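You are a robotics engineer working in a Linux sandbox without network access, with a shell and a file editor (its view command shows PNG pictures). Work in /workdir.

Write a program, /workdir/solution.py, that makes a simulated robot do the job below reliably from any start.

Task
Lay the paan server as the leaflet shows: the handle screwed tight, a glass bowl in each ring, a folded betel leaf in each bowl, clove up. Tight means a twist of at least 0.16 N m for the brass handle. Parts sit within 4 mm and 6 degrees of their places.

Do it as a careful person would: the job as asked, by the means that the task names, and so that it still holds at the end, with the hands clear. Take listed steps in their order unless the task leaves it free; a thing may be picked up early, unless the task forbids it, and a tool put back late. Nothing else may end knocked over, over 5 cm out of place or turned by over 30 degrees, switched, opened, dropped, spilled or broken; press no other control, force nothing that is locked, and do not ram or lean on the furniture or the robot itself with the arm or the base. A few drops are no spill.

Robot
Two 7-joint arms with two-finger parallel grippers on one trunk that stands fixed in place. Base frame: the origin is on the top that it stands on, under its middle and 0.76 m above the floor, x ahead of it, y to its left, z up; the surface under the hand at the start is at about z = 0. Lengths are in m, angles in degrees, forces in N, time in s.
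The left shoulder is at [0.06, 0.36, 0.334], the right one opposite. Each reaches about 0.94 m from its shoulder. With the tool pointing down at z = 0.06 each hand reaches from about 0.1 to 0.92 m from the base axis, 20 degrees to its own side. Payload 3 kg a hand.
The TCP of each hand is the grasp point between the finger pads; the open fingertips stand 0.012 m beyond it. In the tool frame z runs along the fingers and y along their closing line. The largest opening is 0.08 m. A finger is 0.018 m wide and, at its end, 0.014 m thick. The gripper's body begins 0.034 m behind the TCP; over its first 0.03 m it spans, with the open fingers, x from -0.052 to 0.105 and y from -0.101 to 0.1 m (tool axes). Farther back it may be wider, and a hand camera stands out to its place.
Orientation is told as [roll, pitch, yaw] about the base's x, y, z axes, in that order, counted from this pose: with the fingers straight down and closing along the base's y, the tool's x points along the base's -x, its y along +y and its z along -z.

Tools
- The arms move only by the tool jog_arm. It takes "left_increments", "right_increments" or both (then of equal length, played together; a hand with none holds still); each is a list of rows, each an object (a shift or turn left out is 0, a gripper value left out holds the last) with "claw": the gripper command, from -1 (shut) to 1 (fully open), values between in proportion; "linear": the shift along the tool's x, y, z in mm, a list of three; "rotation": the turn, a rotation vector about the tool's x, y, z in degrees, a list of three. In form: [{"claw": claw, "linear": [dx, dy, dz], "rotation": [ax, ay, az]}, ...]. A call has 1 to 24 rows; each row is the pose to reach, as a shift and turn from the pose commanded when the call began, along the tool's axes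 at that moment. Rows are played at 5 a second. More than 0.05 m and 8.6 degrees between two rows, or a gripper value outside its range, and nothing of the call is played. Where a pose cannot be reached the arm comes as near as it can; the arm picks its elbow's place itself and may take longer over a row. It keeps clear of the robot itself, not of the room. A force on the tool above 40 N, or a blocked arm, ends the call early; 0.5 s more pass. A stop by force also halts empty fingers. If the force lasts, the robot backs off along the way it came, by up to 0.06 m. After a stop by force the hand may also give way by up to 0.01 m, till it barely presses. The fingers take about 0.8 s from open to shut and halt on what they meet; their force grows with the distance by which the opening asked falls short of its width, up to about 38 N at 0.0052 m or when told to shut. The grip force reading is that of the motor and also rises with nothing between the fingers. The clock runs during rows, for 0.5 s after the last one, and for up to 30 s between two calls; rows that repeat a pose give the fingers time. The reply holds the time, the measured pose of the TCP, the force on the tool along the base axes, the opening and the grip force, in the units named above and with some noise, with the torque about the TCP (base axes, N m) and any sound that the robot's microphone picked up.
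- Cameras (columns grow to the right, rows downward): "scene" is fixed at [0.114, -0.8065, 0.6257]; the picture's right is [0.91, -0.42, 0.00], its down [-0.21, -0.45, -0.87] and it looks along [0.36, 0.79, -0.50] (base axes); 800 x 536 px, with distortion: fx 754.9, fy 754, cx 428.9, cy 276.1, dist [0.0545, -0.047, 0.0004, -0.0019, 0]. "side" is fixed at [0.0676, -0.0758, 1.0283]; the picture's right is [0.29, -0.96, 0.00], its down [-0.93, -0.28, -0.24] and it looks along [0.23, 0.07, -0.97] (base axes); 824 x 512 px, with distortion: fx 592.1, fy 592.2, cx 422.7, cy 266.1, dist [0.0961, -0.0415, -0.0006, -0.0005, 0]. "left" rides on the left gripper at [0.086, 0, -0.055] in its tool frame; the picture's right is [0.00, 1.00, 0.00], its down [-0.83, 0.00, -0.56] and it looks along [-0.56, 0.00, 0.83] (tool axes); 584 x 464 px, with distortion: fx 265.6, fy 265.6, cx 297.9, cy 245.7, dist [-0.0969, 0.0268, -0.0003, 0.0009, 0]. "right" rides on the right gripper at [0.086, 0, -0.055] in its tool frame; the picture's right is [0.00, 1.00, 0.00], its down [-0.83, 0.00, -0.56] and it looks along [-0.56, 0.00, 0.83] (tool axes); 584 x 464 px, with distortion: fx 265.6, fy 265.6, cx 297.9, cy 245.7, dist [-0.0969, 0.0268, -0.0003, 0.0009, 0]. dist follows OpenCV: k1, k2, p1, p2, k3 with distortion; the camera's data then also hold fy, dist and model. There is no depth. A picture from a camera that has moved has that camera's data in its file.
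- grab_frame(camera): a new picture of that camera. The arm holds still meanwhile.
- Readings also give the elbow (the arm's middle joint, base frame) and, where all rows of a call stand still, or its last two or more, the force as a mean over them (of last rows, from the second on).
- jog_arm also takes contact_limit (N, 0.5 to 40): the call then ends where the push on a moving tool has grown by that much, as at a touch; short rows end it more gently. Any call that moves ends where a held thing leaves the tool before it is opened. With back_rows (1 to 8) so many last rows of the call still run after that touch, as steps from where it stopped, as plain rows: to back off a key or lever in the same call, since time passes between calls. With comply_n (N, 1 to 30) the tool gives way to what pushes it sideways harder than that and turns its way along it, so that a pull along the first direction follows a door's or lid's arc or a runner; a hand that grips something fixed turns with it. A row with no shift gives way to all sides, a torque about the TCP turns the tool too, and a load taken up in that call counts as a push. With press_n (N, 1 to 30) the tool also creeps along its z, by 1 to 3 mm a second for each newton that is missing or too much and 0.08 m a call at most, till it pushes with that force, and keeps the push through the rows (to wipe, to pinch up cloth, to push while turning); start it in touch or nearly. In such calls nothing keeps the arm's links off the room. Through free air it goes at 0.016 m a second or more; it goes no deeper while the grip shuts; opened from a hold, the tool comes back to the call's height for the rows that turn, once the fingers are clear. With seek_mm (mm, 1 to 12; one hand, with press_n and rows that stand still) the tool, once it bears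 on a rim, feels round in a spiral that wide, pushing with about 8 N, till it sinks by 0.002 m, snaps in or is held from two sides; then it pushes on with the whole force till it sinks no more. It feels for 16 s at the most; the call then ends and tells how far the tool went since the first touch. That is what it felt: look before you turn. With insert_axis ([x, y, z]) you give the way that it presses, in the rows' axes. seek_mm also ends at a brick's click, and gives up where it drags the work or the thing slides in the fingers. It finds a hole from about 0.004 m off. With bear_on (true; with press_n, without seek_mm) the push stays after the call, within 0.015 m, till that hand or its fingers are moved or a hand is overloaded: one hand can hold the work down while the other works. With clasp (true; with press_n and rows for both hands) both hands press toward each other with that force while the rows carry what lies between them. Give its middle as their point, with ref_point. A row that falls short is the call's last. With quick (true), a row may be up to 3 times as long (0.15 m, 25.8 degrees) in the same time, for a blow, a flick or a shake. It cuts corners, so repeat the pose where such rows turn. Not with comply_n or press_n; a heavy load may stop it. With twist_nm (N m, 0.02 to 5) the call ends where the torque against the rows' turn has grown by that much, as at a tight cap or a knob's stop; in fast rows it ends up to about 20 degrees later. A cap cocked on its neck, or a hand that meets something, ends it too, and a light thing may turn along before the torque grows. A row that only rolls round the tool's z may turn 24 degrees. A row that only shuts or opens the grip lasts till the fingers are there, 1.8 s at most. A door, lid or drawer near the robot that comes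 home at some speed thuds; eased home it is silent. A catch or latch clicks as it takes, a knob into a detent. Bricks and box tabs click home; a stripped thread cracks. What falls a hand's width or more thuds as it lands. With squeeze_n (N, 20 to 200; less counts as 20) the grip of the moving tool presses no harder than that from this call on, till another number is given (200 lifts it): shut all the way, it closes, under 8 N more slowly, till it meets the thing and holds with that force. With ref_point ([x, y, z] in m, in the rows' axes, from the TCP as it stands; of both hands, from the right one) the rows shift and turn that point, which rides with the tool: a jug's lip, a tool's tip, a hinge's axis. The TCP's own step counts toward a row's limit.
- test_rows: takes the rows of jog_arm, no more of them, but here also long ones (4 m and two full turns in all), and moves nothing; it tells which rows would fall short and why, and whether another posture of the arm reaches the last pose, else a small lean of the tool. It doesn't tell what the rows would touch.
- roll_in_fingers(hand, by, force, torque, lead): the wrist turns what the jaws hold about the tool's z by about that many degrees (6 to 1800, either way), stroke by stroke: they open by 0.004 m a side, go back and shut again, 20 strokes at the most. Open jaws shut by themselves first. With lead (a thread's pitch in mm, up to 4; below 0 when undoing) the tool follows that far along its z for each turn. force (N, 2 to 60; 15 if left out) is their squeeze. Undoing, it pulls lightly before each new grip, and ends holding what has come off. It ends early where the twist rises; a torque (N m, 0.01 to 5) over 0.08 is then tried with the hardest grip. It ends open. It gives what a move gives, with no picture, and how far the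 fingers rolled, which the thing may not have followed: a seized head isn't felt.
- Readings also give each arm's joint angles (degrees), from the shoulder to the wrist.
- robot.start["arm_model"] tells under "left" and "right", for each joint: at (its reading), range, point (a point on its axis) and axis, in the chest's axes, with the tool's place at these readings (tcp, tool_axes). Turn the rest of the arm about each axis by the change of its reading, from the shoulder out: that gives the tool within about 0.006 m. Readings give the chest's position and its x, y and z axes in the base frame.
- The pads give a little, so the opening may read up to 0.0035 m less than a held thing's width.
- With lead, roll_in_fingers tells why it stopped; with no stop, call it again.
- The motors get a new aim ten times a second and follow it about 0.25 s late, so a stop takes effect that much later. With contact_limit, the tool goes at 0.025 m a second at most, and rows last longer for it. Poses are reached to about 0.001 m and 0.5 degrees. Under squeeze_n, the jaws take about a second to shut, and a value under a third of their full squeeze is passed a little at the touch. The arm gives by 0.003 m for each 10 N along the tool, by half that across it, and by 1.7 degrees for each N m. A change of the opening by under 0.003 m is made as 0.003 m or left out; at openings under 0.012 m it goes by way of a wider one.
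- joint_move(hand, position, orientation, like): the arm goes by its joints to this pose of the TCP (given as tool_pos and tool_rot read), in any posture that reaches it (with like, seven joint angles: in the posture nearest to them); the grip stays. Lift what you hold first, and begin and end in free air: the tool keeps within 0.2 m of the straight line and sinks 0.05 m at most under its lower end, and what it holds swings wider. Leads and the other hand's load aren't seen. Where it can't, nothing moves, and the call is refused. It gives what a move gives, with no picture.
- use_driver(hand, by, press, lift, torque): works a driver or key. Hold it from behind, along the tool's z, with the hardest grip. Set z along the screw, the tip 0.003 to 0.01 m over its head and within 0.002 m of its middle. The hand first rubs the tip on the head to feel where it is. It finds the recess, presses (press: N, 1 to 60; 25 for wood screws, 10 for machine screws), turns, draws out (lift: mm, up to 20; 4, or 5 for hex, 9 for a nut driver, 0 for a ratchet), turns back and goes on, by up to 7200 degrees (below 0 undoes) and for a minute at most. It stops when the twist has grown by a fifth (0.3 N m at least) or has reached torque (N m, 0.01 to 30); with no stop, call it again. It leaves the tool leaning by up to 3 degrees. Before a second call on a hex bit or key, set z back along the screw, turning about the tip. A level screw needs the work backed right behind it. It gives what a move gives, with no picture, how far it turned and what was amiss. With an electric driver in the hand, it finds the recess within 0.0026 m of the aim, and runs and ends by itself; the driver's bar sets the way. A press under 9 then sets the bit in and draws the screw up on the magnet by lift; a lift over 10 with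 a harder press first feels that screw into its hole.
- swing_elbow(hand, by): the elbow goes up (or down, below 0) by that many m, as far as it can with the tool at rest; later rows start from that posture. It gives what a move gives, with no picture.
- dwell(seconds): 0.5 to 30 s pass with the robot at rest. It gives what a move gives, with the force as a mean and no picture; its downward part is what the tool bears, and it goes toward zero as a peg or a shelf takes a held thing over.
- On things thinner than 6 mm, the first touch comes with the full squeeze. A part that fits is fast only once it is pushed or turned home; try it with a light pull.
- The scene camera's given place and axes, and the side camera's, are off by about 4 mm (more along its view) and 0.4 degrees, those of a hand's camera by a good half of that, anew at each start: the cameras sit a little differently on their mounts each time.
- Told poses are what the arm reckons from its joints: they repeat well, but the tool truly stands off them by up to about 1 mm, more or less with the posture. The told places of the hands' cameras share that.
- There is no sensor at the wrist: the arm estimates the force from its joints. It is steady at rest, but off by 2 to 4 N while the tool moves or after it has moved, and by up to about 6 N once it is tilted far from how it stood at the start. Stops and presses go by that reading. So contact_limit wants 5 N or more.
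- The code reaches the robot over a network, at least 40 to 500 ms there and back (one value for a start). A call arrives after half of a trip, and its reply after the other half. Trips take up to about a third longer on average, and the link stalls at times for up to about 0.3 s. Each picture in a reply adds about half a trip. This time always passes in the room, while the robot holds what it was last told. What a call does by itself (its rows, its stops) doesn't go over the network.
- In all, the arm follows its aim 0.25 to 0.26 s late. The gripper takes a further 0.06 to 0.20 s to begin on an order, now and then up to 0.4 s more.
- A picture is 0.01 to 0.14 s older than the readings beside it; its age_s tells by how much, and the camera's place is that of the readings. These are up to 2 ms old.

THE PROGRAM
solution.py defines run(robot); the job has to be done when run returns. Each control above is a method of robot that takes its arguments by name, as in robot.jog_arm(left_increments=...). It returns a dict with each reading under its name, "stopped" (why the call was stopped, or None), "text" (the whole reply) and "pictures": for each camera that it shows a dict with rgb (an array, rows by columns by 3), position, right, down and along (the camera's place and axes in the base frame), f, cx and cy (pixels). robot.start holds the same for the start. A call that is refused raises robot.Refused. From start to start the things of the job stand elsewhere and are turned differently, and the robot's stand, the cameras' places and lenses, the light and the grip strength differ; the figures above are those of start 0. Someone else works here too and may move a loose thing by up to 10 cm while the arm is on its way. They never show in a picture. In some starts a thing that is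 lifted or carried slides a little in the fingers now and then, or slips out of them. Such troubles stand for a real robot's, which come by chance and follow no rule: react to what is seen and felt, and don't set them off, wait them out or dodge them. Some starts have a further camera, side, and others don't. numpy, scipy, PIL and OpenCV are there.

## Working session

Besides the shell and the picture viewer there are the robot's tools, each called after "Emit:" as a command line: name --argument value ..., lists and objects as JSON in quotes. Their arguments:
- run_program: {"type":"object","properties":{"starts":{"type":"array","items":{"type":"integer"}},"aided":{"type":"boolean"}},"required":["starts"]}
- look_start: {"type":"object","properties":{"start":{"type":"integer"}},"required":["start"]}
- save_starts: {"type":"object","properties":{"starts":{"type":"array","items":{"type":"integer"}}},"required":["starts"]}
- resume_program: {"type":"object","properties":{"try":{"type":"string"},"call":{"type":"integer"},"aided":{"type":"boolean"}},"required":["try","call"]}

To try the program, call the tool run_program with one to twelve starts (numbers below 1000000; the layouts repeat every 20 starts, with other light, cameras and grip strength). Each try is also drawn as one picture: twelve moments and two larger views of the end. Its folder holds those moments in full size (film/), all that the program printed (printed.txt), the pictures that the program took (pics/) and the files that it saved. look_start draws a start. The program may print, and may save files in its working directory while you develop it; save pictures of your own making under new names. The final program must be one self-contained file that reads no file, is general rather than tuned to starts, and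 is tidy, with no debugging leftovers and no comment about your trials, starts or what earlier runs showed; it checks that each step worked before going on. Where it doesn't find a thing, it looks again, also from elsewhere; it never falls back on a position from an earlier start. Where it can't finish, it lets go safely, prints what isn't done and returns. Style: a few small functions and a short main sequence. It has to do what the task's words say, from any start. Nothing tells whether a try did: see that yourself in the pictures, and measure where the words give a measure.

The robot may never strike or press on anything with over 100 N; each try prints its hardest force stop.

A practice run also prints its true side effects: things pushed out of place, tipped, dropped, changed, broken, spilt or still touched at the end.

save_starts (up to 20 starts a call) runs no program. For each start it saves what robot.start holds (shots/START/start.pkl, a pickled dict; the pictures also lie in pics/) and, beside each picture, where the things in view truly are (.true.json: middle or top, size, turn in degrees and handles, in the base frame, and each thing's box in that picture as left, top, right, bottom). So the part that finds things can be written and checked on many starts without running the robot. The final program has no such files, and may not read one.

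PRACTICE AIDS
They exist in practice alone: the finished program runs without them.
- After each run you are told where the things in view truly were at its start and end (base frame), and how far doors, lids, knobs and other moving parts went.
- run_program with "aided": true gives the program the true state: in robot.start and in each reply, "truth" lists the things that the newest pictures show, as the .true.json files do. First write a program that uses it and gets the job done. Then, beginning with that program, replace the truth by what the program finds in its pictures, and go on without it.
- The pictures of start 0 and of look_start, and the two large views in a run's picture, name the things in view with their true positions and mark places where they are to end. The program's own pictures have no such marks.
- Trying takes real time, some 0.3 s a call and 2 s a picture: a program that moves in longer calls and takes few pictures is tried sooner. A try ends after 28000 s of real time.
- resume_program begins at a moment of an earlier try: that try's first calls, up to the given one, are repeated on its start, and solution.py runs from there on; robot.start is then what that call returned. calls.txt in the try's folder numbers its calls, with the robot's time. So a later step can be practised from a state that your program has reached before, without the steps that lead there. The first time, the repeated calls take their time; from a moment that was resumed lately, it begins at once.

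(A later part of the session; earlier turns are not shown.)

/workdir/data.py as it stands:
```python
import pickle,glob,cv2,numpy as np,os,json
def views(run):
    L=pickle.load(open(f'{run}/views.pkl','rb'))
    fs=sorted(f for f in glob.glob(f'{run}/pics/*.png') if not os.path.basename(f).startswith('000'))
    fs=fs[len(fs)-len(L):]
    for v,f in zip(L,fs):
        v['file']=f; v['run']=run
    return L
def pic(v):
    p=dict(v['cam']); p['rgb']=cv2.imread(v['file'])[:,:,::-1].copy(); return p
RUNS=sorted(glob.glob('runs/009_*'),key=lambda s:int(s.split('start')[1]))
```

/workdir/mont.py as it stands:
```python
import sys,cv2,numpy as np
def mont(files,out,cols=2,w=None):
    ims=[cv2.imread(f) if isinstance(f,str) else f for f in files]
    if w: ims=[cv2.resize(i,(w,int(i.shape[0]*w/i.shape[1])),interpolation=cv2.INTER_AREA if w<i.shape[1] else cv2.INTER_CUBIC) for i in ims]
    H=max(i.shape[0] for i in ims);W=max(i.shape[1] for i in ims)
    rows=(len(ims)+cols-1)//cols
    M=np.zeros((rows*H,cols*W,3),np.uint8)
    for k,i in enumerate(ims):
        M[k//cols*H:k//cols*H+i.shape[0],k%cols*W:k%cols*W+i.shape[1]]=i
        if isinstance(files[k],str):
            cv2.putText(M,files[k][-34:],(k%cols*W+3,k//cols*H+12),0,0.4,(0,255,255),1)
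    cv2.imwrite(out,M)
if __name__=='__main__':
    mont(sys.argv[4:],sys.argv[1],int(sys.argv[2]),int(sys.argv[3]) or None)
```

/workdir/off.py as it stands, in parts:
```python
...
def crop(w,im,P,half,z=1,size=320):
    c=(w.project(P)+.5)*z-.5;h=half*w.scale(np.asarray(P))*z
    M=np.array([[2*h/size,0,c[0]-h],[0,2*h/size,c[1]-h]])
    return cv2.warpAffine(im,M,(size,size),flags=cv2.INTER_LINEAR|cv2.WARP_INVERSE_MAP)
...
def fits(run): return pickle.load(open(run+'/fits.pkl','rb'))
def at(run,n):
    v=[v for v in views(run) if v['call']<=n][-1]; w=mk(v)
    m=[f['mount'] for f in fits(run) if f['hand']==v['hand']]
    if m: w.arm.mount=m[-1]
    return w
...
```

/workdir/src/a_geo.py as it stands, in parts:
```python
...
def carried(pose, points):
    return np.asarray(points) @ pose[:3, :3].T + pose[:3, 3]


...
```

Emit:
run_program --starts '[124,125,126,127,128,129,130,131,132,133,134,135]'

```text
start 124: the program ran to its end; ended at 538 s after 294 calls; force stops 0; side effects: none; picture: runs/038_start124/film.png
truly, at the start (base frame, m): paan server middle [0.255, 0.055, 0.016], turned -90.0 degrees; glass serving bowl middle [0.187, 0.25, 0.035], turned -90.0 degrees; folded betel leaf middle [0.161, -0.114, 0.02], turned 122.0 degrees; glass serving bowl middle [0.305, 0.25, 0.035], turned -50.0 degrees; folded betel leaf middle [0.254, -0.109, 0.02], turned -151.0 degrees; glass serving bowl middle [0.423, 0.25, 0.035], turned -10.0 degrees; folded betel leaf middle [0.357, -0.151, 0.02], turned -176.0 degrees; brass handle middle [0.416, -0.132, 0.071], turned -89.0 degrees; lid middle [0.55, -0.38, 0.093], turned -102.0 degrees; leaflet middle [0.6, 0.011, 0.133], turned -90.0 degrees; honey jar middle [0.55, -0.38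, 0.048], turned -102.0 degrees; lid middle [0.51, -0.55, 0.059], turned -12.0 degrees; glass bowl middle [0.593, 0.29, 0.027], turned -4.0 degrees; pale betel leaf piece middle [0.598, 0.278, 0.005], its own corners [[0.593, 0.272, 0.005], [0.592, 0.275, 0.005], [0.602, 0.285, 0.005], [0.605, 0.284, 0.006]], 100% lying open; folded betel leaf piece middle [0.589, 0.291, 0.011], its own corners [[0.58, 0.278, 0.011], [0.58, 0.28, 0.014], [0.602, 0.302, 0.017], [0.605, 0.301, 0.016]], 51% lying open; dark betel leaf piece middle [0.596, 0.291, 0.006], its own corners [[0.586, 0.274, 0.006], [0.575, 0.286, 0.006], [0.601, 0.307, 0.006], [0.614, 0.286, 0.007]], 100% lying open
truly, at the end (base frame, m): paan server middle [0.255, 0.055, 0.016], turned -90.0 degrees; glass serving bowl middle [0.222, 0.0, 0.043], turned -88.0 degrees; folded betel leaf middle [0.221, 0.112, 0.033], turned 149.0 degrees; glass serving bowl middle [0.317, 0.054, 0.043], turned -64.0 degrees; folded betel leaf middle [0.316, 0.051, 0.033], turned -90.0 degrees; glass serving bowl middle [0.223, 0.108, 0.043], turned 4.0 degrees; folded betel leaf middle [0.218, 0.004, 0.033], turned 150.0 degrees; brass handle middle [0.255, 0.055, 0.082], turned -59.0 degrees; lid middle [0.51, -0.55, 0.059], turned -12.0 degrees; side plate middle [0.26, -0.535, 0.01], turned -90.0 degrees; napkin middle [0.26, 0.685, 0.002], its own corners [[0.183, 0.753, 0.001], [0.182, 0.747, 0.002], [0.187, 0.748, 0.003], [0.189, 0.75, 0.004]], 27% lying open; fresh betel leaf middle [0.349, 0.494, 0.005], its own corners [[0.291, 0.511, 0.004], [0.306, 0.452, 0.006], [0.362, 0.462, 0.005], [0.345, 0.529, 0.004]], 100% lying open; food box middle [0.51, -0.55, 0.03], turned -12.0 degrees; steel thali middle [0.32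, 0.46, 0.012], turned -90.0 degrees; fresh betel leaf middle [0.271, 0.455, 0.005], its own corners [[0.247, 0.398, 0.004], [0.305, 0.404, 0.005], [0.275, 0.52, 0.004], [0.271, 0.52, 0.004]], 100% lying open; fresh betel leaf middle [0.347, 0.416, 0.005], its own corners [[0.309, 0.455, 0.005], [0.295, 0.406, 0.006], [0.352, 0.39, 0.005], [0.366, 0.437, 0.004]], 100% lying open
The server is laid.
END calls 294 pics 50 clock 537.9 real 568

start 125: the program ran to its end; ended at 594 s after 299 calls; force stops 0; side effects: none; picture: runs/038_start125/film.png
truly, at the start (base frame, m): paan server middle [0.305, 0.155, 0.016], turned -90.0 degrees; glass serving bowl middle [0.237, 0.35, 0.035], turned -90.0 degrees; folded betel leaf middle [0.268, -0.064, 0.02], turned -45.0 degrees; glass serving bowl middle [0.355, 0.35, 0.035], turned -50.0 degrees; folded betel leaf middle [0.465, 0.027, 0.017], turned -108.0 degrees; glass serving bowl middle [0.473, 0.35, 0.035], turned -10.0 degrees; folded betel leaf middle [0.393, -0.052, 0.02], turned 150.0 degrees; brass handle middle [0.47, -0.038, 0.071], turned -90.0 degrees; lid middle [0.6, -0.28, 0.093], turned -102.0 degrees; honey jar middle [0.6, -0.28, 0.048], turned -102.0 degrees; steel cup of rock sugar middle [0.47, -0.155, 0.02], turned -90.0 degrees; leaflet middle [0.645, 0.136, 0.133], turned -89.0 degrees; steel tumbler middle [0.615, 0.515, 0.049], turned -90.0 degrees; bowl board middle [0.355, 0.35, 0.004], turned -90.0 degrees; glass bowl middle [0.688, 0.412, 0.027], turned 0.0 degrees; steel cup of cardamom pods middle [0.415, -0.235, 0.02], turned -90.0 degrees
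truly, at the end (base frame, m): paan server middle [0.305, 0.155, 0.016], turned -90.0 degrees; glass serving bowl middle [0.273, 0.099, 0.043], turned 177.0 degrees; folded betel leaf middle [0.278, 0.212, 0.033], turned 30.0 degrees; glass serving bowl middle [0.368, 0.154, 0.043], turned -52.0 degrees; folded betel leaf middle [0.275, 0.095, 0.033], turned -90.0 degrees; glass serving bowl middle [0.275, 0.21, 0.043], turned 124.0 degrees; folded betel leaf middle [0.363, 0.157, 0.033], turned 151.0 degrees; brass handle middle [0.305, 0.155, 0.082], turned -60.0 degrees; steel thali middle [0.37, 0.56, 0.012], turned -90.0 degrees; fresh betel leaf middle [0.321, 0.555, 0.005], its own corners [[0.297, 0.498, 0.004], [0.355, 0.504, 0.005], [0.324, 0.62, 0.004], [0.321, 0.62, 0.004]], 100% lying open; fresh betel leaf middle [0.397, 0.516, 0.005], its own corners [[0.359, 0.555, 0.005], [0.345, 0.506, 0.006], [0.402, 0.49, 0.005], [0.416, 0.537, 0.004]], 100% lying open; napkin middle [0.31, 0.785, 0.002], its own corners [[0.233, 0.853, 0.001], [0.232, 0.847, 0.002], [0.237, 0.848, 0.003], [0.239, 0.85, 0.004]], 27% lying open; side plate middle [0.31, -0.435, 0.01], turned -90.0 degrees; lid middle [0.56, -0.45, 0.059], turned -12.0 degrees; steel tumbler middle [0.615, 0.515, 0.049], turned -90.0 degrees; food box middle [0.56, -0.45, 0.03], turned -12.0 degrees
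The server is laid.
END calls 299 pics 56 clock 594.3 real 582

start 126: the program ran to its end; ended at 694 s after 360 calls; force stops 0; side effects: none; picture: runs/038_start126/film.png
truly, at the start (base frame, m): paan server middle [0.295, 0.004, 0.016], turned -89.0 degrees; glass serving bowl middle [0.187, 0.2, 0.035], turned -90.0 degrees; folded betel leaf middle [0.152, -0.255, 0.015], turned -40.0 degrees; glass serving bowl middle [0.305, 0.2, 0.035], turned -50.0 degrees; folded betel leaf middle [0.27, -0.198, 0.02], turned 86.0 degrees; glass serving bowl middle [0.423, 0.2, 0.035], turned -10.0 degrees; folded betel leaf middle [0.351, -0.215, 0.02], turned -28.0 degrees; brass handle middle [0.42, -0.188, 0.071], turned -90.0 degrees; leaflet middle [0.593, -0.03, 0.133], turned -90.0 degrees; lid middle [0.55, -0.43, 0.093], turned -102.0 degrees; lid middle [0.51, -0.6, 0.059], turned -12.0 degrees; honey jar middle [0.55, -0.43, 0.048], turned -102.0 degrees; food box middle [0.51, -0.6, 0.03], turned -12.0 degrees; steel cup of cardamom pods middle [0.365, -0.385, 0.02], turned -90.0 degrees; steel cup of rock sugar middle [0.42, -0.305, 0.02], turned -90.0 degrees; side plate middle [0.26, -0.585, 0.01], turned -90.0 degrees
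truly, at the end (base frame, m): paan server middle [0.295, 0.004, 0.016], turned -89.0 degrees; glass serving bowl middle [0.265, -0.05, 0.043], turned -150.0 degrees; folded betel leaf middle [0.358, -0.001, 0.033], turned -89.0 degrees; glass serving bowl middle [0.359, 0.003, 0.043], turned -63.0 degrees; folded betel leaf middle [0.259, 0.058, 0.033], turned 150.0 degrees; glass serving bowl middle [0.263, 0.058, 0.043], turned -11.0 degrees; folded betel leaf middle [0.265, -0.055, 0.033], turned -90.0 degrees; brass handle middle [0.295, 0.004, 0.082], turned -59.0 degrees; lid middle [0.51, -0.6, 0.059], turned -12.0 degrees; side plate middle [0.26, -0.585, 0.01], turned -90.0 degrees; napkin middle [0.26, 0.635, 0.002], its own corners [[0.183, 0.703, 0.001], [0.182, 0.697, 0.002], [0.187, 0.698, 0.003], [0.189, 0.7, 0.004]], 27% lying open; food box middle [0.51, -0.6, 0.03], turned -12.0 degrees; lid middle [0.55, -0.43, 0.093], turned -102.0 degrees; fresh betel leaf middle [0.349, 0.444, 0.005], its own corners [[0.291, 0.461, 0.004], [0.306, 0.402, 0.006], [0.362, 0.412, 0.005], [0.345, 0.479, 0.004]], 100% lying open; steel thali middle [0.32, 0.41, 0.012], turned -90.0 degrees; steel cup of cardamom pods middle [0.365, -0.385, 0.02], turned -90.0 degrees
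Setback: the leaf is not where it was expected
The server is laid.
END calls 360 pics 64 clock 693.8 real 694

start 127: the program ran to its end; ended at 562 s after 319 calls; force stops 0; side effects: none; picture: runs/038_start127/film.png
truly, at the start (base frame, m): paan server middle [0.305, 0.055, 0.016], turned -90.0 degrees; glass serving bowl middle [0.199, 0.244, 0.035], turned -87.0 degrees; folded betel leaf middle [0.242, -0.148, 0.02], turned -65.0 degrees; glass serving bowl middle [0.316, 0.25, 0.035], turned -47.0 degrees; folded betel leaf middle [0.319, -0.133, 0.02], turned -18.0 degrees; glass serving bowl middle [0.434, 0.256, 0.035], turned -7.0 degrees; folded betel leaf middle [0.459, -0.077, 0.018], turned -38.0 degrees; brass handle middle [0.47, -0.138, 0.071], turned -90.0 degrees; lid middle [0.6, -0.38, 0.093], turned -102.0 degrees; steel cup of rock sugar middle [0.47, -0.255, 0.02], turned -90.0 degrees; steel cup of cardamom pods middle [0.415, -0.335, 0.02], turned -90.0 degrees; honey jar middle [0.6, -0.38, 0.048], turned -102.0 degrees; steel cup of fennel seeds middle [0.38, -0.25, 0.02], turned -90.0 degrees; leaflet middle [0.638, -0.015, 0.133], turned -91.0 degrees; glass bowl middle [0.685, 0.293, 0.027], turned 17.0 degrees; folded betel leaf piece middle [0.681, 0.292, 0.011], its own corners [[0.678, 0.277, 0.011], [0.677, 0.278, 0.014], [0.689, 0.307, 0.017], [0.693, 0.307, 0.016]], 53% lying open
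truly, at the end (base frame, m): paan server middle [0.305, 0.055, 0.016], turned -90.0 degrees; glass serving bowl middle [0.274, 0.0, 0.043], turned -101.0 degrees; folded betel leaf middle [0.274, 0.112, 0.033], turned 31.0 degrees; glass serving bowl middle [0.367, 0.054, 0.043], turned -60.0 degrees; folded betel leaf middle [0.37, 0.058, 0.033], turned 30.0 degrees; glass serving bowl middle [0.272, 0.109, 0.043], turned 7.0 degrees; folded betel leaf middle [0.278, 0.001, 0.033], turned 30.0 degrees; brass handle middle [0.305, 0.055, 0.082], turned -53.0 degrees; side plate middle [0.31, -0.535, 0.01], turned -90.0 degrees; napkin middle [0.31, 0.685, 0.002], its own corners [[0.233, 0.753, 0.001], [0.232, 0.747, 0.002], [0.237, 0.748, 0.003], [0.239, 0.75, 0.004]], 27% lying open; lid middle [0.56, -0.55, 0.059], turned -12.0 degrees; fresh betel leaf middle [0.399, 0.494, 0.005], its own corners [[0.341, 0.511, 0.004], [0.356, 0.452, 0.006], [0.412, 0.462, 0.005], [0.395, 0.529, 0.004]], 100% lying open; steel thali middle [0.37, 0.46, 0.012], turned -90.0 degrees; fresh betel leaf middle [0.321, 0.455, 0.005], its own corners [[0.297, 0.398, 0.004], [0.355, 0.404, 0.005], [0.324, 0.52, 0.004], [0.321, 0.52, 0.004]], 100% lying open; food box middle [0.56, -0.55, 0.03], turned -12.0 degrees; fresh betel leaf middle [0.397, 0.416, 0.005], its own corners [[0.359, 0.455, 0.005], [0.345, 0.406, 0.006], [0.402, 0.39, 0.005], [0.416, 0.437, 0.004]], 100% lying open
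The server is laid.
END calls 319 pics 60 clock 562.2 real 580

start 128: the program ran to its end; ended at 535 s after 305 calls; force stops 0; side effects: none; picture: runs/038_start128/film.png
truly, at the start (base frame, m): paan server middle [0.305, -0.045, 0.016], turned -90.0 degrees; glass serving bowl middle [0.237, 0.15, 0.035], turned -90.0 degrees; folded betel leaf middle [0.25, -0.269, 0.02], turned -75.0 degrees; glass serving bowl middle [0.355, 0.149, 0.035], turned -50.0 degrees; folded betel leaf middle [0.269, -0.201, 0.02], turned 153.0 degrees; glass serving bowl middle [0.473, 0.148, 0.035], turned -10.0 degrees; folded betel leaf middle [0.403, -0.269, 0.02], turned -7.0 degrees; brass handle middle [0.47, -0.238, 0.071], turned -90.0 degrees; lid middle [0.6, -0.48, 0.093], turned -102.0 degrees; leaflet middle [0.643, -0.08, 0.133], turned -90.0 degrees; honey jar middle [0.6, -0.48, 0.048], turned -102.0 degrees; lid middle [0.56, -0.65, 0.059], turned -12.0 degrees; steel cup of cardamom pods middle [0.415, -0.435, 0.02], turned -90.0 degrees; steel cup of rock sugar middle [0.47, -0.355, 0.02], turned -90.0 degrees; food box middle [0.56, -0.65, 0.03], turned -12.0 degrees; steel cup of fennel seeds middle [0.38, -0.35, 0.02], turned -90.0 degrees
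truly, at the end (base frame, m): paan server middle [0.305, -0.045, 0.016], turned -90.0 degrees; glass serving bowl middle [0.274, -0.1, 0.043], turned -121.0 degrees; folded betel leaf middle [0.272, 0.006, 0.033], turned -89.0 degrees; glass serving bowl middle [0.367, -0.047, 0.043], turned -65.0 degrees; folded betel leaf middle [0.371, -0.046, 0.033], turned 30.0 degrees; glass serving bowl middle [0.273, 0.011, 0.043], turned 3.0 degrees; folded betel leaf middle [0.276, -0.1, 0.033], turned 30.0 degrees; brass handle middle [0.305, -0.045, 0.082], turned -52.0 degrees; side plate middle [0.31, -0.635, 0.01], turned -90.0 degrees; napkin middle [0.31, 0.585, 0.002], its own corners [[0.233, 0.653, 0.001], [0.232, 0.647, 0.002], [0.237, 0.648, 0.003], [0.239, 0.65, 0.004]], 27% lying open; lid middle [0.56, -0.65, 0.059], turned -12.0 degrees; lid middle [0.6, -0.48, 0.093], turned -102.0 degrees; steel cup of cardamom pods middle [0.415, -0.435, 0.02], turned -90.0 degrees; food box middle [0.56, -0.65, 0.03], turned -12.0 degrees; fresh betel leaf middle [0.399, 0.394, 0.005], its own corners [[0.341, 0.411, 0.004], [0.356, 0.352, 0.006], [0.412, 0.362, 0.005], [0.395, 0.429, 0.004]], 100% lying open; honey jar middle [0.6, -0.48, 0.048], turned -102.0 degrees
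The server is laid.
END calls 305 pics 57 clock 534.6 real 549

start 129: the program ran to its end; ended at 506 s after 282 calls; force stops 0; side effects: none; picture: runs/038_start129/film.png
truly, at the start (base frame, m): paan server middle [0.305, 0.055, 0.016], turned -90.0 degrees; glass serving bowl middle [0.237, 0.25, 0.035], turned -90.0 degrees; folded betel leaf middle [0.242, -0.148, 0.02], turned -65.0 degrees; glass serving bowl middle [0.355, 0.25, 0.035], turned -50.0 degrees; folded betel leaf middle [0.319, -0.133, 0.02], turned -18.0 degrees; glass serving bowl middle [0.473, 0.25, 0.035], turned -10.0 degrees; folded betel leaf middle [0.411, -0.147, 0.02], turned 147.0 degrees; brass handle middle [0.47, -0.138, 0.071], turned -90.0 degrees; leaflet middle [0.643, 0.02, 0.133], turned -90.0 degrees; lid middle [0.6, -0.38, 0.093], turned -102.0 degrees; honey jar middle [0.6, -0.38, 0.048], turned -102.0 degrees; glass bowl middle [0.693, 0.3, 0.027], turned -6.0 degrees; pale betel leaf piece middle [0.701, 0.29, 0.005], its own corners [[0.693, 0.288, 0.005], [0.694, 0.291, 0.005], [0.708, 0.293, 0.005], [0.709, 0.29, 0.006]], 100% lying open; folded betel leaf piece middle [0.689, 0.301, 0.011], its own corners [[0.68, 0.289, 0.011], [0.68, 0.29, 0.014], [0.702, 0.312, 0.017], [0.705, 0.311, 0.016]], 52% lying open; dark betel leaf piece middle [0.696, 0.301, 0.006], its own corners [[0.685, 0.284, 0.006], [0.675, 0.297, 0.006], [0.702, 0.317, 0.006], [0.714, 0.295, 0.007]], 100% lying open; steel cup of rock sugar middle [0.47, -0.255, 0.02], turned -90.0 degrees
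truly, at the end (base frame, m): paan server middle [0.305, 0.055, 0.016], turned -90.0 degrees; glass serving bowl middle [0.273, 0.0, 0.043], turned -136.0 degrees; folded betel leaf middle [0.278, 0.113, 0.033], turned 30.0 degrees; glass serving bowl middle [0.368, 0.053, 0.043], turned -64.0 degrees; folded betel leaf middle [0.372, 0.055, 0.033], turned 30.0 degrees; glass serving bowl middle [0.274, 0.11, 0.043], turned 5.0 degrees; folded betel leaf middle [0.269, 0.002, 0.033], turned 150.0 degrees; brass handle middle [0.305, 0.055, 0.082], turned -51.0 degrees; side plate middle [0.31, -0.535, 0.01], turned -90.0 degrees; napkin middle [0.31, 0.685, 0.002], its own corners [[0.233, 0.753, 0.001], [0.232, 0.747, 0.002], [0.237, 0.748, 0.003], [0.239, 0.75, 0.004]], 27% lying open; lid middle [0.56, -0.55, 0.059], turned -12.0 degrees; steel thali middle [0.37, 0.46, 0.012], turned -90.0 degrees; fresh betel leaf middle [0.321, 0.455, 0.005], its own corners [[0.297, 0.398, 0.004], [0.355, 0.404, 0.005], [0.325, 0.52, 0.004], [0.321, 0.52, 0.004]], 100% lying open; food box middle [0.56, -0.55, 0.03], turned -12.0 degrees; fresh betel leaf middle [0.397, 0.416, 0.005], its own corners [[0.359, 0.455, 0.005], [0.345, 0.406, 0.006], [0.402, 0.39, 0.005], [0.416, 0.437, 0.004]], 100% lying open; lid middle [0.6, -0.38, 0.093], turned -102.0 degrees
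The server is laid.
END calls 282 pics 50 clock 505.8 real 513

start 130: the program ran to its end; ended at 688 s after 409 calls; force stops 0; side effects: none; picture: runs/038_start130/film.png
truly, at the start (base frame, m): paan server middle [0.305, 0.155, 0.016], turned -90.0 degrees; glass serving bowl middle [0.237, 0.35, 0.035], turned -90.0 degrees; folded betel leaf middle [0.199, -0.08, 0.02], turned -104.0 degrees; glass serving bowl middle [0.355, 0.35, 0.035], turned -50.0 degrees; folded betel leaf middle [0.309, -0.015, 0.02], turned 87.0 degrees; glass serving bowl middle [0.473, 0.35, 0.035], turned -10.0 degrees; folded betel leaf middle [0.182, -0.004, 0.015], turned -132.0 degrees; brass handle middle [0.472, -0.035, 0.071], turned -91.0 degrees; lid middle [0.6, -0.28, 0.093], turned -102.0 degrees; leaflet middle [0.65, 0.108, 0.133], turned -91.0 degrees; steel cup of rock sugar middle [0.47, -0.155, 0.02], turned -90.0 degrees; honey jar middle [0.6, -0.28, 0.048], turned -102.0 degrees; steel cup of fennel seeds middle [0.38, -0.15, 0.02], turned -90.0 degrees; steel cup of cardamom pods middle [0.415, -0.235, 0.02], turned -90.0 degrees; glass bowl middle [0.664, 0.402, 0.027], turned -1.0 degrees; bowl board middle [0.355, 0.35, 0.004], turned -90.0 degrees
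truly, at the end (base frame, m): paan server middle [0.305, 0.155, 0.016], turned -90.0 degrees; glass serving bowl middle [0.273, 0.099, 0.043], turned 175.0 degrees; folded betel leaf middle [0.368, 0.151, 0.033], turned -88.0 degrees; glass serving bowl middle [0.37, 0.155, 0.043], turned -52.0 degrees; folded betel leaf middle [0.269, 0.102, 0.033], turned 150.0 degrees; glass serving bowl middle [0.274, 0.209, 0.043], turned 126.0 degrees; folded betel leaf middle [0.274, 0.206, 0.033], turned -91.0 degrees; brass handle middle [0.305, 0.155, 0.082], turned -55.0 degrees; fresh betel leaf middle [0.399, 0.594, 0.005], its own corners [[0.341, 0.611, 0.004], [0.356, 0.552, 0.006], [0.412, 0.562, 0.005], [0.395, 0.629, 0.004]], 100% lying open; steel thali middle [0.37, 0.56, 0.012], turned -90.0 degrees; fresh betel leaf middle [0.321, 0.555, 0.005], its own corners [[0.297, 0.498, 0.004], [0.355, 0.504, 0.005], [0.324, 0.62, 0.004], [0.321, 0.62, 0.004]], 100% lying open; fresh betel leaf middle [0.397, 0.516, 0.005], its own corners [[0.359, 0.555, 0.005], [0.345, 0.506, 0.006], [0.402, 0.49, 0.005], [0.416, 0.537, 0.004]], 100% lying open; napkin middle [0.31, 0.785, 0.002], its own corners [[0.233, 0.853, 0.001], [0.232, 0.847, 0.002], [0.237, 0.848, 0.003], [0.239, 0.85, 0.004]], 27% lying open; side plate middle [0.31, -0.435, 0.01], turned -90.0 degrees; lid middle [0.56, -0.45, 0.059], turned -12.0 degrees; steel tumbler middle [0.615, 0.515, 0.049], turned -90.0 degrees
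The server is laid.
END calls 409 pics 66 clock 688.5 real 715

start 131: the program ran to its end; ended at 572 s after 263 calls; force stops 0; side effects: none; picture: runs/038_start131/film.png
truly, at the start (base frame, m): paan server middle [0.305, 0.155, 0.016], turned -90.0 degrees; glass serving bowl middle [0.237, 0.35, 0.035], turned -90.0 degrees; folded betel leaf middle [0.258, -0.072, 0.02], turned 39.0 degrees; glass serving bowl middle [0.355, 0.35, 0.035], turned -50.0 degrees; folded betel leaf middle [0.321, -0.002, 0.02], turned 97.0 degrees; glass serving bowl middle [0.473, 0.35, 0.035], turned -10.0 degrees; folded betel leaf middle [0.37, -0.07, 0.02], turned 18.0 degrees; brass handle middle [0.47, -0.038, 0.071], turned -90.0 degrees; glass bowl middle [0.644, 0.399, 0.027], turned 4.0 degrees; folded betel leaf piece middle [0.639, 0.398, 0.011], its own corners [[0.633, 0.385, 0.011], [0.633, 0.386, 0.014], [0.651, 0.411, 0.017], [0.654, 0.411, 0.016]], 52% lying open; rolled betel leaf piece middle [0.636, 0.416, 0.011], its own corners [[0.625, 0.407, 0.007], [0.623, 0.408, 0.009], [0.645, 0.429, 0.016], [0.648, 0.427, 0.013]], 37% lying open; pale betel leaf piece middle [0.652, 0.388, 0.005], its own corners [[0.647, 0.382, 0.005], [0.646, 0.384, 0.005], [0.656, 0.395, 0.005], [0.659, 0.393, 0.006]], 100% lying open; dark betel leaf piece middle [0.647, 0.399, 0.006], its own corners [[0.639, 0.381, 0.006], [0.627, 0.392, 0.006], [0.649, 0.417, 0.006], [0.665, 0.397, 0.007]], 100% lying open; pointed betel leaf piece middle [0.652, 0.413, 0.009], its own corners [[0.642, 0.393, 0.005], [0.627, 0.407, 0.006], [0.67, 0.418, 0.017], [0.671, 0.417, 0.017]], 100% lying open; leaflet middle [0.648, 0.115, 0.133], turned -91.0 degrees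; steel tumbler middle [0.615, 0.515, 0.049], turned -90.0 degrees
truly, at the end (base frame, m): paan server middle [0.305, 0.155, 0.016], turned -90.0 degrees; glass serving bowl middle [0.272, 0.099, 0.043], turned 178.0 degrees; folded betel leaf middle [0.275, 0.211, 0.033], turned 30.0 degrees; glass serving bowl middle [0.368, 0.153, 0.043], turned -50.0 degrees; folded betel leaf middle [0.363, 0.156, 0.033], turned 150.0 degrees; glass serving bowl middle [0.274, 0.209, 0.043], turned 121.0 degrees; folded betel leaf middle [0.277, 0.101, 0.033], turned 30.0 degrees; brass handle middle [0.305, 0.155, 0.082], turned -60.0 degrees; fresh betel leaf middle [0.399, 0.594, 0.005], its own corners [[0.341, 0.611, 0.004], [0.356, 0.552, 0.006], [0.412, 0.562, 0.005], [0.395, 0.629, 0.004]], 100% lying open; steel thali middle [0.37, 0.56, 0.012], turned -90.0 degrees; fresh betel leaf middle [0.321, 0.555, 0.005], its own corners [[0.297, 0.498, 0.004], [0.355, 0.504, 0.005], [0.325, 0.62, 0.004], [0.321, 0.62, 0.004]], 100% lying open; fresh betel leaf middle [0.397, 0.516, 0.005], its own corners [[0.359, 0.555, 0.005], [0.345, 0.506, 0.006], [0.402, 0.49, 0.005], [0.416, 0.537, 0.004]], 100% lying open; napkin middle [0.31, 0.785, 0.002], its own corners [[0.233, 0.853, 0.001], [0.232, 0.847, 0.002], [0.237, 0.848, 0.003], [0.239, 0.85, 0.004]], 27% lying open; side plate middle [0.31, -0.435, 0.01], turned -90.0 degrees; lid middle [0.56, -0.45, 0.059], turned -12.0 degrees; steel tumbler middle [0.615, 0.515, 0.049], turned -90.0 degrees
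The server is laid.
END calls 263 pics 50 clock 571.4 real 559

start 132: the program ran to its end; ended at 499 s after 271 calls; force stops 0; side effects: none; picture: runs/038_start132/film.png
truly, at the start (base frame, m): paan server middle [0.32, 0.054, 0.016], turned -89.0 degrees; glass serving bowl middle [0.237, 0.25, 0.035], turned -90.0 degrees; folded betel leaf middle [0.181, -0.143, 0.015], turned -122.0 degrees; glass serving bowl middle [0.355, 0.25, 0.035], turned -50.0 degrees; folded betel leaf middle [0.264, -0.117, 0.02], turned 109.0 degrees; glass serving bowl middle [0.473, 0.25, 0.035], turned -10.0 degrees; folded betel leaf middle [0.347, -0.141, 0.02], turned -135.0 degrees; brass handle middle [0.47, -0.138, 0.071], turned -90.0 degrees; leaflet middle [0.645, 0.036, 0.133], turned -89.0 degrees; lid middle [0.6, -0.38, 0.093], turned -102.0 degrees; steel cup of rock sugar middle [0.47, -0.255, 0.02], turned -90.0 degrees; steel cup of cardamom pods middle [0.415, -0.335, 0.02], turned -90.0 degrees; steel cup of fennel seeds middle [0.38, -0.25, 0.02], turned -90.0 degrees; honey jar middle [0.6, -0.38, 0.048], turned -102.0 degrees; glass bowl middle [0.688, 0.312, 0.027], turned 0.0 degrees; rolled betel leaf piece middle [0.682, 0.33, 0.011], its own corners [[0.669, 0.322, 0.007], [0.668, 0.323, 0.009], [0.691, 0.343, 0.016], [0.694, 0.34, 0.013]], 37% lying open
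truly, at the end (base frame, m): paan server middle [0.32, 0.054, 0.016], turned -89.0 degrees; glass serving bowl middle [0.288, -0.002, 0.043], turned -130.0 degrees; folded betel leaf middle [0.287, 0.104, 0.033], turned -90.0 degrees; glass serving bowl middle [0.383, 0.055, 0.043], turned -62.0 degrees; folded betel leaf middle [0.378, 0.058, 0.033], turned 150.0 degrees; glass serving bowl middle [0.288, 0.107, 0.043], turned 1.0 degrees; folded betel leaf middle [0.288, -0.007, 0.033], turned -92.0 degrees; brass handle middle [0.32, 0.054, 0.082], turned -52.0 degrees; side plate middle [0.31, -0.535, 0.01], turned -90.0 degrees; napkin middle [0.31, 0.685, 0.002], its own corners [[0.233, 0.753, 0.001], [0.232, 0.747, 0.002], [0.237, 0.748, 0.003], [0.239, 0.75, 0.004]], 27% lying open; lid middle [0.56, -0.55, 0.059], turned -12.0 degrees; fresh betel leaf middle [0.399, 0.494, 0.005], its own corners [[0.341, 0.511, 0.004], [0.356, 0.452, 0.006], [0.412, 0.462, 0.005], [0.395, 0.529, 0.004]], 100% lying open; steel thali middle [0.37, 0.46, 0.012], turned -90.0 degrees; fresh betel leaf middle [0.321, 0.455, 0.005], its own corners [[0.297, 0.398, 0.004], [0.355, 0.404, 0.005], [0.325, 0.52, 0.004], [0.321, 0.52, 0.004]], 100% lying open; food box middle [0.56, -0.55, 0.03], turned -12.0 degrees; fresh betel leaf middle [0.397, 0.416, 0.005], its own corners [[0.359, 0.455, 0.005], [0.345, 0.406, 0.006], [0.402, 0.39, 0.005], [0.416, 0.437, 0.004]], 100% lying open
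The server is laid.
END calls 271 pics 50 clock 498.7 real 500

start 133: the program ran to its end; ended at 640 s after 346 calls; force stops 0; side effects: none; picture: runs/038_start133/film.png
truly, at the start (base frame, m): paan server middle [0.255, 0.005, 0.016], turned -90.0 degrees; glass serving bowl middle [0.187, 0.2, 0.035], turned -90.0 degrees; folded betel leaf middle [0.14, -0.244, 0.018], turned 49.0 degrees; glass serving bowl middle [0.305, 0.2, 0.035], turned -50.0 degrees; folded betel leaf middle [0.433, -0.048, 0.012], turned 155.0 degrees; glass serving bowl middle [0.423, 0.2, 0.035], turned -10.0 degrees; folded betel leaf middle [0.329, -0.189, 0.02], turned 29.0 degrees; brass handle middle [0.405, -0.185, 0.071], turned -90.0 degrees; lid middle [0.55, -0.43, 0.093], turned -102.0 degrees; honey jar middle [0.55, -0.43, 0.048], turned -102.0 degrees; steel cup of rock sugar middle [0.42, -0.305, 0.02], turned -90.0 degrees; steel cup of cardamom pods middle [0.365, -0.385, 0.02], turned -90.0 degrees; leaflet middle [0.603, -0.031, 0.133], turned -90.0 degrees; steel cup of fennel seeds middle [0.33, -0.3, 0.02], turned -90.0 degrees; lid middle [0.51, -0.6, 0.059], turned -12.0 degrees; food box middle [0.51, -0.6, 0.03], turned -12.0 degrees
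truly, at the end (base frame, m): paan server middle [0.255, 0.005, 0.016], turned -90.0 degrees; glass serving bowl middle [0.223, -0.049, 0.043], turned -165.0 degrees; folded betel leaf middle [0.224, 0.063, 0.033], turned 30.0 degrees; glass serving bowl middle [0.318, 0.004, 0.043], turned -64.0 degrees; folded betel leaf middle [0.221, -0.047, 0.033], turned 152.0 degrees; glass serving bowl middle [0.222, 0.06, 0.043], turned -70.0 degrees; folded betel leaf middle [0.323, 0.008, 0.033], turned 30.0 degrees; brass handle middle [0.255, 0.005, 0.082], turned -50.0 degrees; lid middle [0.51, -0.6, 0.059], turned -12.0 degrees; side plate middle [0.26, -0.585, 0.01], turned -90.0 degrees; napkin middle [0.26, 0.635, 0.002], its own corners [[0.183, 0.703, 0.001], [0.182, 0.697, 0.002], [0.187, 0.698, 0.003], [0.189, 0.7, 0.004]], 27% lying open; food box middle [0.51, -0.6, 0.03], turned -12.0 degrees; lid middle [0.55, -0.43, 0.093], turned -102.0 degrees; fresh betel leaf middle [0.349, 0.444, 0.005], its own corners [[0.291, 0.461, 0.004], [0.306, 0.402, 0.006], [0.362, 0.412, 0.005], [0.345, 0.479, 0.004]], 100% lying open; steel thali middle [0.32, 0.41, 0.012], turned -90.0 degrees; steel cup of cardamom pods middle [0.365, -0.385, 0.02], turned -90.0 degrees
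The server is laid.
END calls 346 pics 60 clock 639.8 real 628

start 134: the program ran to its end; ended at 576 s after 277 calls; force stops 0; side effects: none; picture: runs/038_start134/film.png
truly, at the start (base frame, m): paan server middle [0.255, 0.005, 0.016], turned -90.0 degrees; glass serving bowl middle [0.157, 0.201, 0.035], turned -5.0 degrees; folded betel leaf middle [0.194, -0.222, 0.02], turned -87.0 degrees; glass serving bowl middle [0.305, 0.2, 0.035], turned -50.0 degrees; folded betel leaf middle [0.263, -0.217, 0.02], turned 47.0 degrees; glass serving bowl middle [0.423, 0.2, 0.035], turned -10.0 degrees; folded betel leaf middle [0.334, -0.191, 0.02], turned 31.0 degrees; brass handle middle [0.41, -0.184, 0.071], turned -88.0 degrees; lid middle [0.55, -0.43, 0.093], turned -102.0 degrees; lid middle [0.51, -0.6, 0.059], turned -12.0 degrees; leaflet middle [0.602, -0.027, 0.133], turned -90.0 degrees; food box middle [0.51, -0.6, 0.03], turned -12.0 degrees; honey jar middle [0.55, -0.43, 0.048], turned -102.0 degrees; steel cup of cardamom pods middle [0.365, -0.385, 0.02], turned -90.0 degrees; side plate middle [0.26, -0.585, 0.01], turned -90.0 degrees; steel cup of rock sugar middle [0.42, -0.305, 0.02], turned -90.0 degrees
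truly, at the end (base frame, m): paan server middle [0.255, 0.005, 0.016], turned -90.0 degrees; glass serving bowl middle [0.222, -0.051, 0.043], turned -80.0 degrees; folded betel leaf middle [0.225, 0.055, 0.033], turned -90.0 degrees; glass serving bowl middle [0.317, 0.004, 0.043], turned -66.0 degrees; folded betel leaf middle [0.321, 0.006, 0.033], turned 30.0 degrees; glass serving bowl middle [0.223, 0.059, 0.043], turned -70.0 degrees; folded betel leaf middle [0.226, -0.048, 0.033], turned 30.0 degrees; brass handle middle [0.255, 0.005, 0.082], turned -48.0 degrees; lid middle [0.51, -0.6, 0.059], turned -12.0 degrees; side plate middle [0.26, -0.585, 0.01], turned -90.0 degrees; napkin middle [0.26, 0.635, 0.002], its own corners [[0.183, 0.703, 0.001], [0.182, 0.697, 0.002], [0.187, 0.698, 0.003], [0.189, 0.7, 0.004]], 27% lying open; water jug middle [0.59, 0.61, 0.105], turned -125.0 degrees; food box middle [0.51, -0.6, 0.03], turned -12.0 degrees; lid middle [0.55, -0.43, 0.093], turned -102.0 degrees; fresh betel leaf middle [0.349, 0.444, 0.005], its own corners [[0.291, 0.461, 0.004], [0.306, 0.402, 0.006], [0.362, 0.412, 0.005], [0.345, 0.479, 0.004]], 100% lying open; steel thali middle [0.32, 0.41, 0.012], turned -90.0 degrees
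The server is laid.
END calls 277 pics 50 clock 575.7 real 562

start 135: the program ran to its end; ended at 540 s after 258 calls; force stops 0; side effects: none; picture: runs/038_start135/film.png
truly, at the start (base frame, m): paan server middle [0.305, 0.005, 0.016], turned -90.0 degrees; glass serving bowl middle [0.237, 0.2, 0.035], turned -90.0 degrees; folded betel leaf middle [0.218, -0.174, 0.02], turned 69.0 degrees; glass serving bowl middle [0.355, 0.2, 0.035], turned -50.0 degrees; folded betel leaf middle [0.322, -0.156, 0.02], turned -60.0 degrees; glass serving bowl middle [0.473, 0.2, 0.035], turned -10.0 degrees; folded betel leaf middle [0.49, -0.131, 0.02], turned 104.0 degrees; brass handle middle [0.475, -0.182, 0.071], turned -88.0 degrees; leaflet middle [0.653, -0.045, 0.133], turned -91.0 degrees; lid middle [0.6, -0.43, 0.093], turned -102.0 degrees; glass bowl middle [0.699, 0.26, 0.027], turned 1.0 degrees; folded betel leaf piece middle [0.695, 0.26, 0.011], its own corners [[0.688, 0.248, 0.011], [0.687, 0.249, 0.014], [0.707, 0.273, 0.017], [0.71, 0.272, 0.016]], 53% lying open; pale betel leaf piece middle [0.71, 0.248, 0.005], its own corners [[0.702, 0.245, 0.005], [0.702, 0.247, 0.005], [0.716, 0.253, 0.005], [0.718, 0.25, 0.006]], 100% lying open; dark betel leaf piece middle [0.702, 0.261, 0.006], its own corners [[0.693, 0.243, 0.006], [0.682, 0.255, 0.006], [0.706, 0.278, 0.006], [0.72, 0.258, 0.007]], 100% lying open; rolled betel leaf piece middle [0.693, 0.278, 0.011], its own corners [[0.681, 0.27, 0.007], [0.679, 0.272, 0.009], [0.702, 0.291, 0.017], [0.705, 0.288, 0.013]], 37% lying open; pointed betel leaf piece middle [0.708, 0.274, 0.009], its own corners [[0.696, 0.255, 0.005], [0.683, 0.27, 0.006], [0.727,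 0.278, 0.018], [0.727, 0.277, 0.017]], 100% lying open
truly, at the end (base frame, m): paan server middle [0.305, 0.005, 0.016], turned -90.0 degrees; glass serving bowl middle [0.272, -0.051, 0.043], turned -134.0 degrees; folded betel leaf middle [0.268, 0.063, 0.033], turned 150.0 degrees; glass serving bowl middle [0.368, 0.004, 0.043], turned -64.0 degrees; folded betel leaf middle [0.367, 0.002, 0.033], turned -90.0 degrees; glass serving bowl middle [0.273, 0.059, 0.043], turned 0.0 degrees; folded betel leaf middle [0.269, -0.046, 0.033], turned 150.0 degrees; brass handle middle [0.305, 0.005, 0.082], turned -58.0 degrees; side plate middle [0.31, -0.585, 0.01], turned -90.0 degrees; napkin middle [0.31, 0.635, 0.002], its own corners [[0.233, 0.703, 0.001], [0.232, 0.697, 0.002], [0.237, 0.698, 0.003], [0.239, 0.7, 0.004]], 27% lying open; lid middle [0.56, -0.6, 0.059], turned -12.0 degrees; fresh betel leaf middle [0.399, 0.444, 0.005], its own corners [[0.341, 0.461, 0.004], [0.356, 0.402, 0.006], [0.412, 0.412, 0.005], [0.395, 0.479, 0.004]], 100% lying open; food box middle [0.56, -0.6, 0.03], turned -12.0 degrees; water jug middle [0.64, 0.61, 0.105], turned -125.0 degrees; steel thali middle [0.37, 0.41, 0.012], turned -90.0 degrees; lid middle [0.6, -0.43, 0.093], turned -102.0 degrees
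The server is laid.
END calls 258 pics 51 clock 540.0 real 526
```

```bash
cd /workdir && ls runs/038_start130/pics | tail -3; cat > t33.py <<'E'
from off import *
ims=[]
for r in sorted(glob.glob('runs/%s_start*'%sys.argv[1])):
    V=views(r);w=at(r,V[-1]['call']);S=[f for f in fits(r) if f['shape']==0][-1]['pose']
    im=crop(w,w.bgr,carried(S,[0,0,.04]),0.13,1,320);cv2.putText(im,r[5:],(3,14),0,0.5,(0,255,255));ims.append(im)
while len(ims)%4: ims.append(ims[0]*0)
cv2.imwrite('v/end.png',np.vstack([np.hstack(ims[i:i+4]) for i in range(0,len(ims),4)]))
E
python3 t33.py 038; grep -B7 -A1 Setback runs/038_start126/log.txt | cut -c1-200; grep -h "call .*roll\|torque\|twist" runs/038_start124/log.txt | cut -c1-260 | head
```

```text
437_right.png
441_right.json
441_right.png
 green 172 4001.0 0.83 leaf [357   3  88] t25.5
 fit 172 check_server l 1 m0.48 server [295   3   0] t0.0
 grip 176 l 0.013 -> 0.0125 0.0 [0.3469 0.0024 0.0609] [0.1, -29.3, -179.0] [-0.4, 2.0, -0.5]
 clove 186 True yaw 86.2 leaf [ 270 -202    8] t0.0 f0.97
 fit 191 grasp l 1 m0.00 leaf [ 270 -202    8] t0.0
 fit 191 grasp l 3 m0.67 leaf [ 270 -202    8] t0.0
 fit 191 grasp l 1 m0.00 leaf [ 270 -202    8] t0.0
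Setback: the leaf is not where it was expected
 fit 207 find_bowls r 4 m0.92 bowl [358   1  17] t0.5
   call 65 t 141.3 ['fingers rolled: 1040.0']
   call 66 t 185.4 ['fingers rolled: 365.0', 'stopped: the twist at the wrist rose to the torque asked for']
   call 67 t 198.5 ['fingers rolled: 7.0', 'stopped: the twist at the wrist rose to the torque asked for']
```

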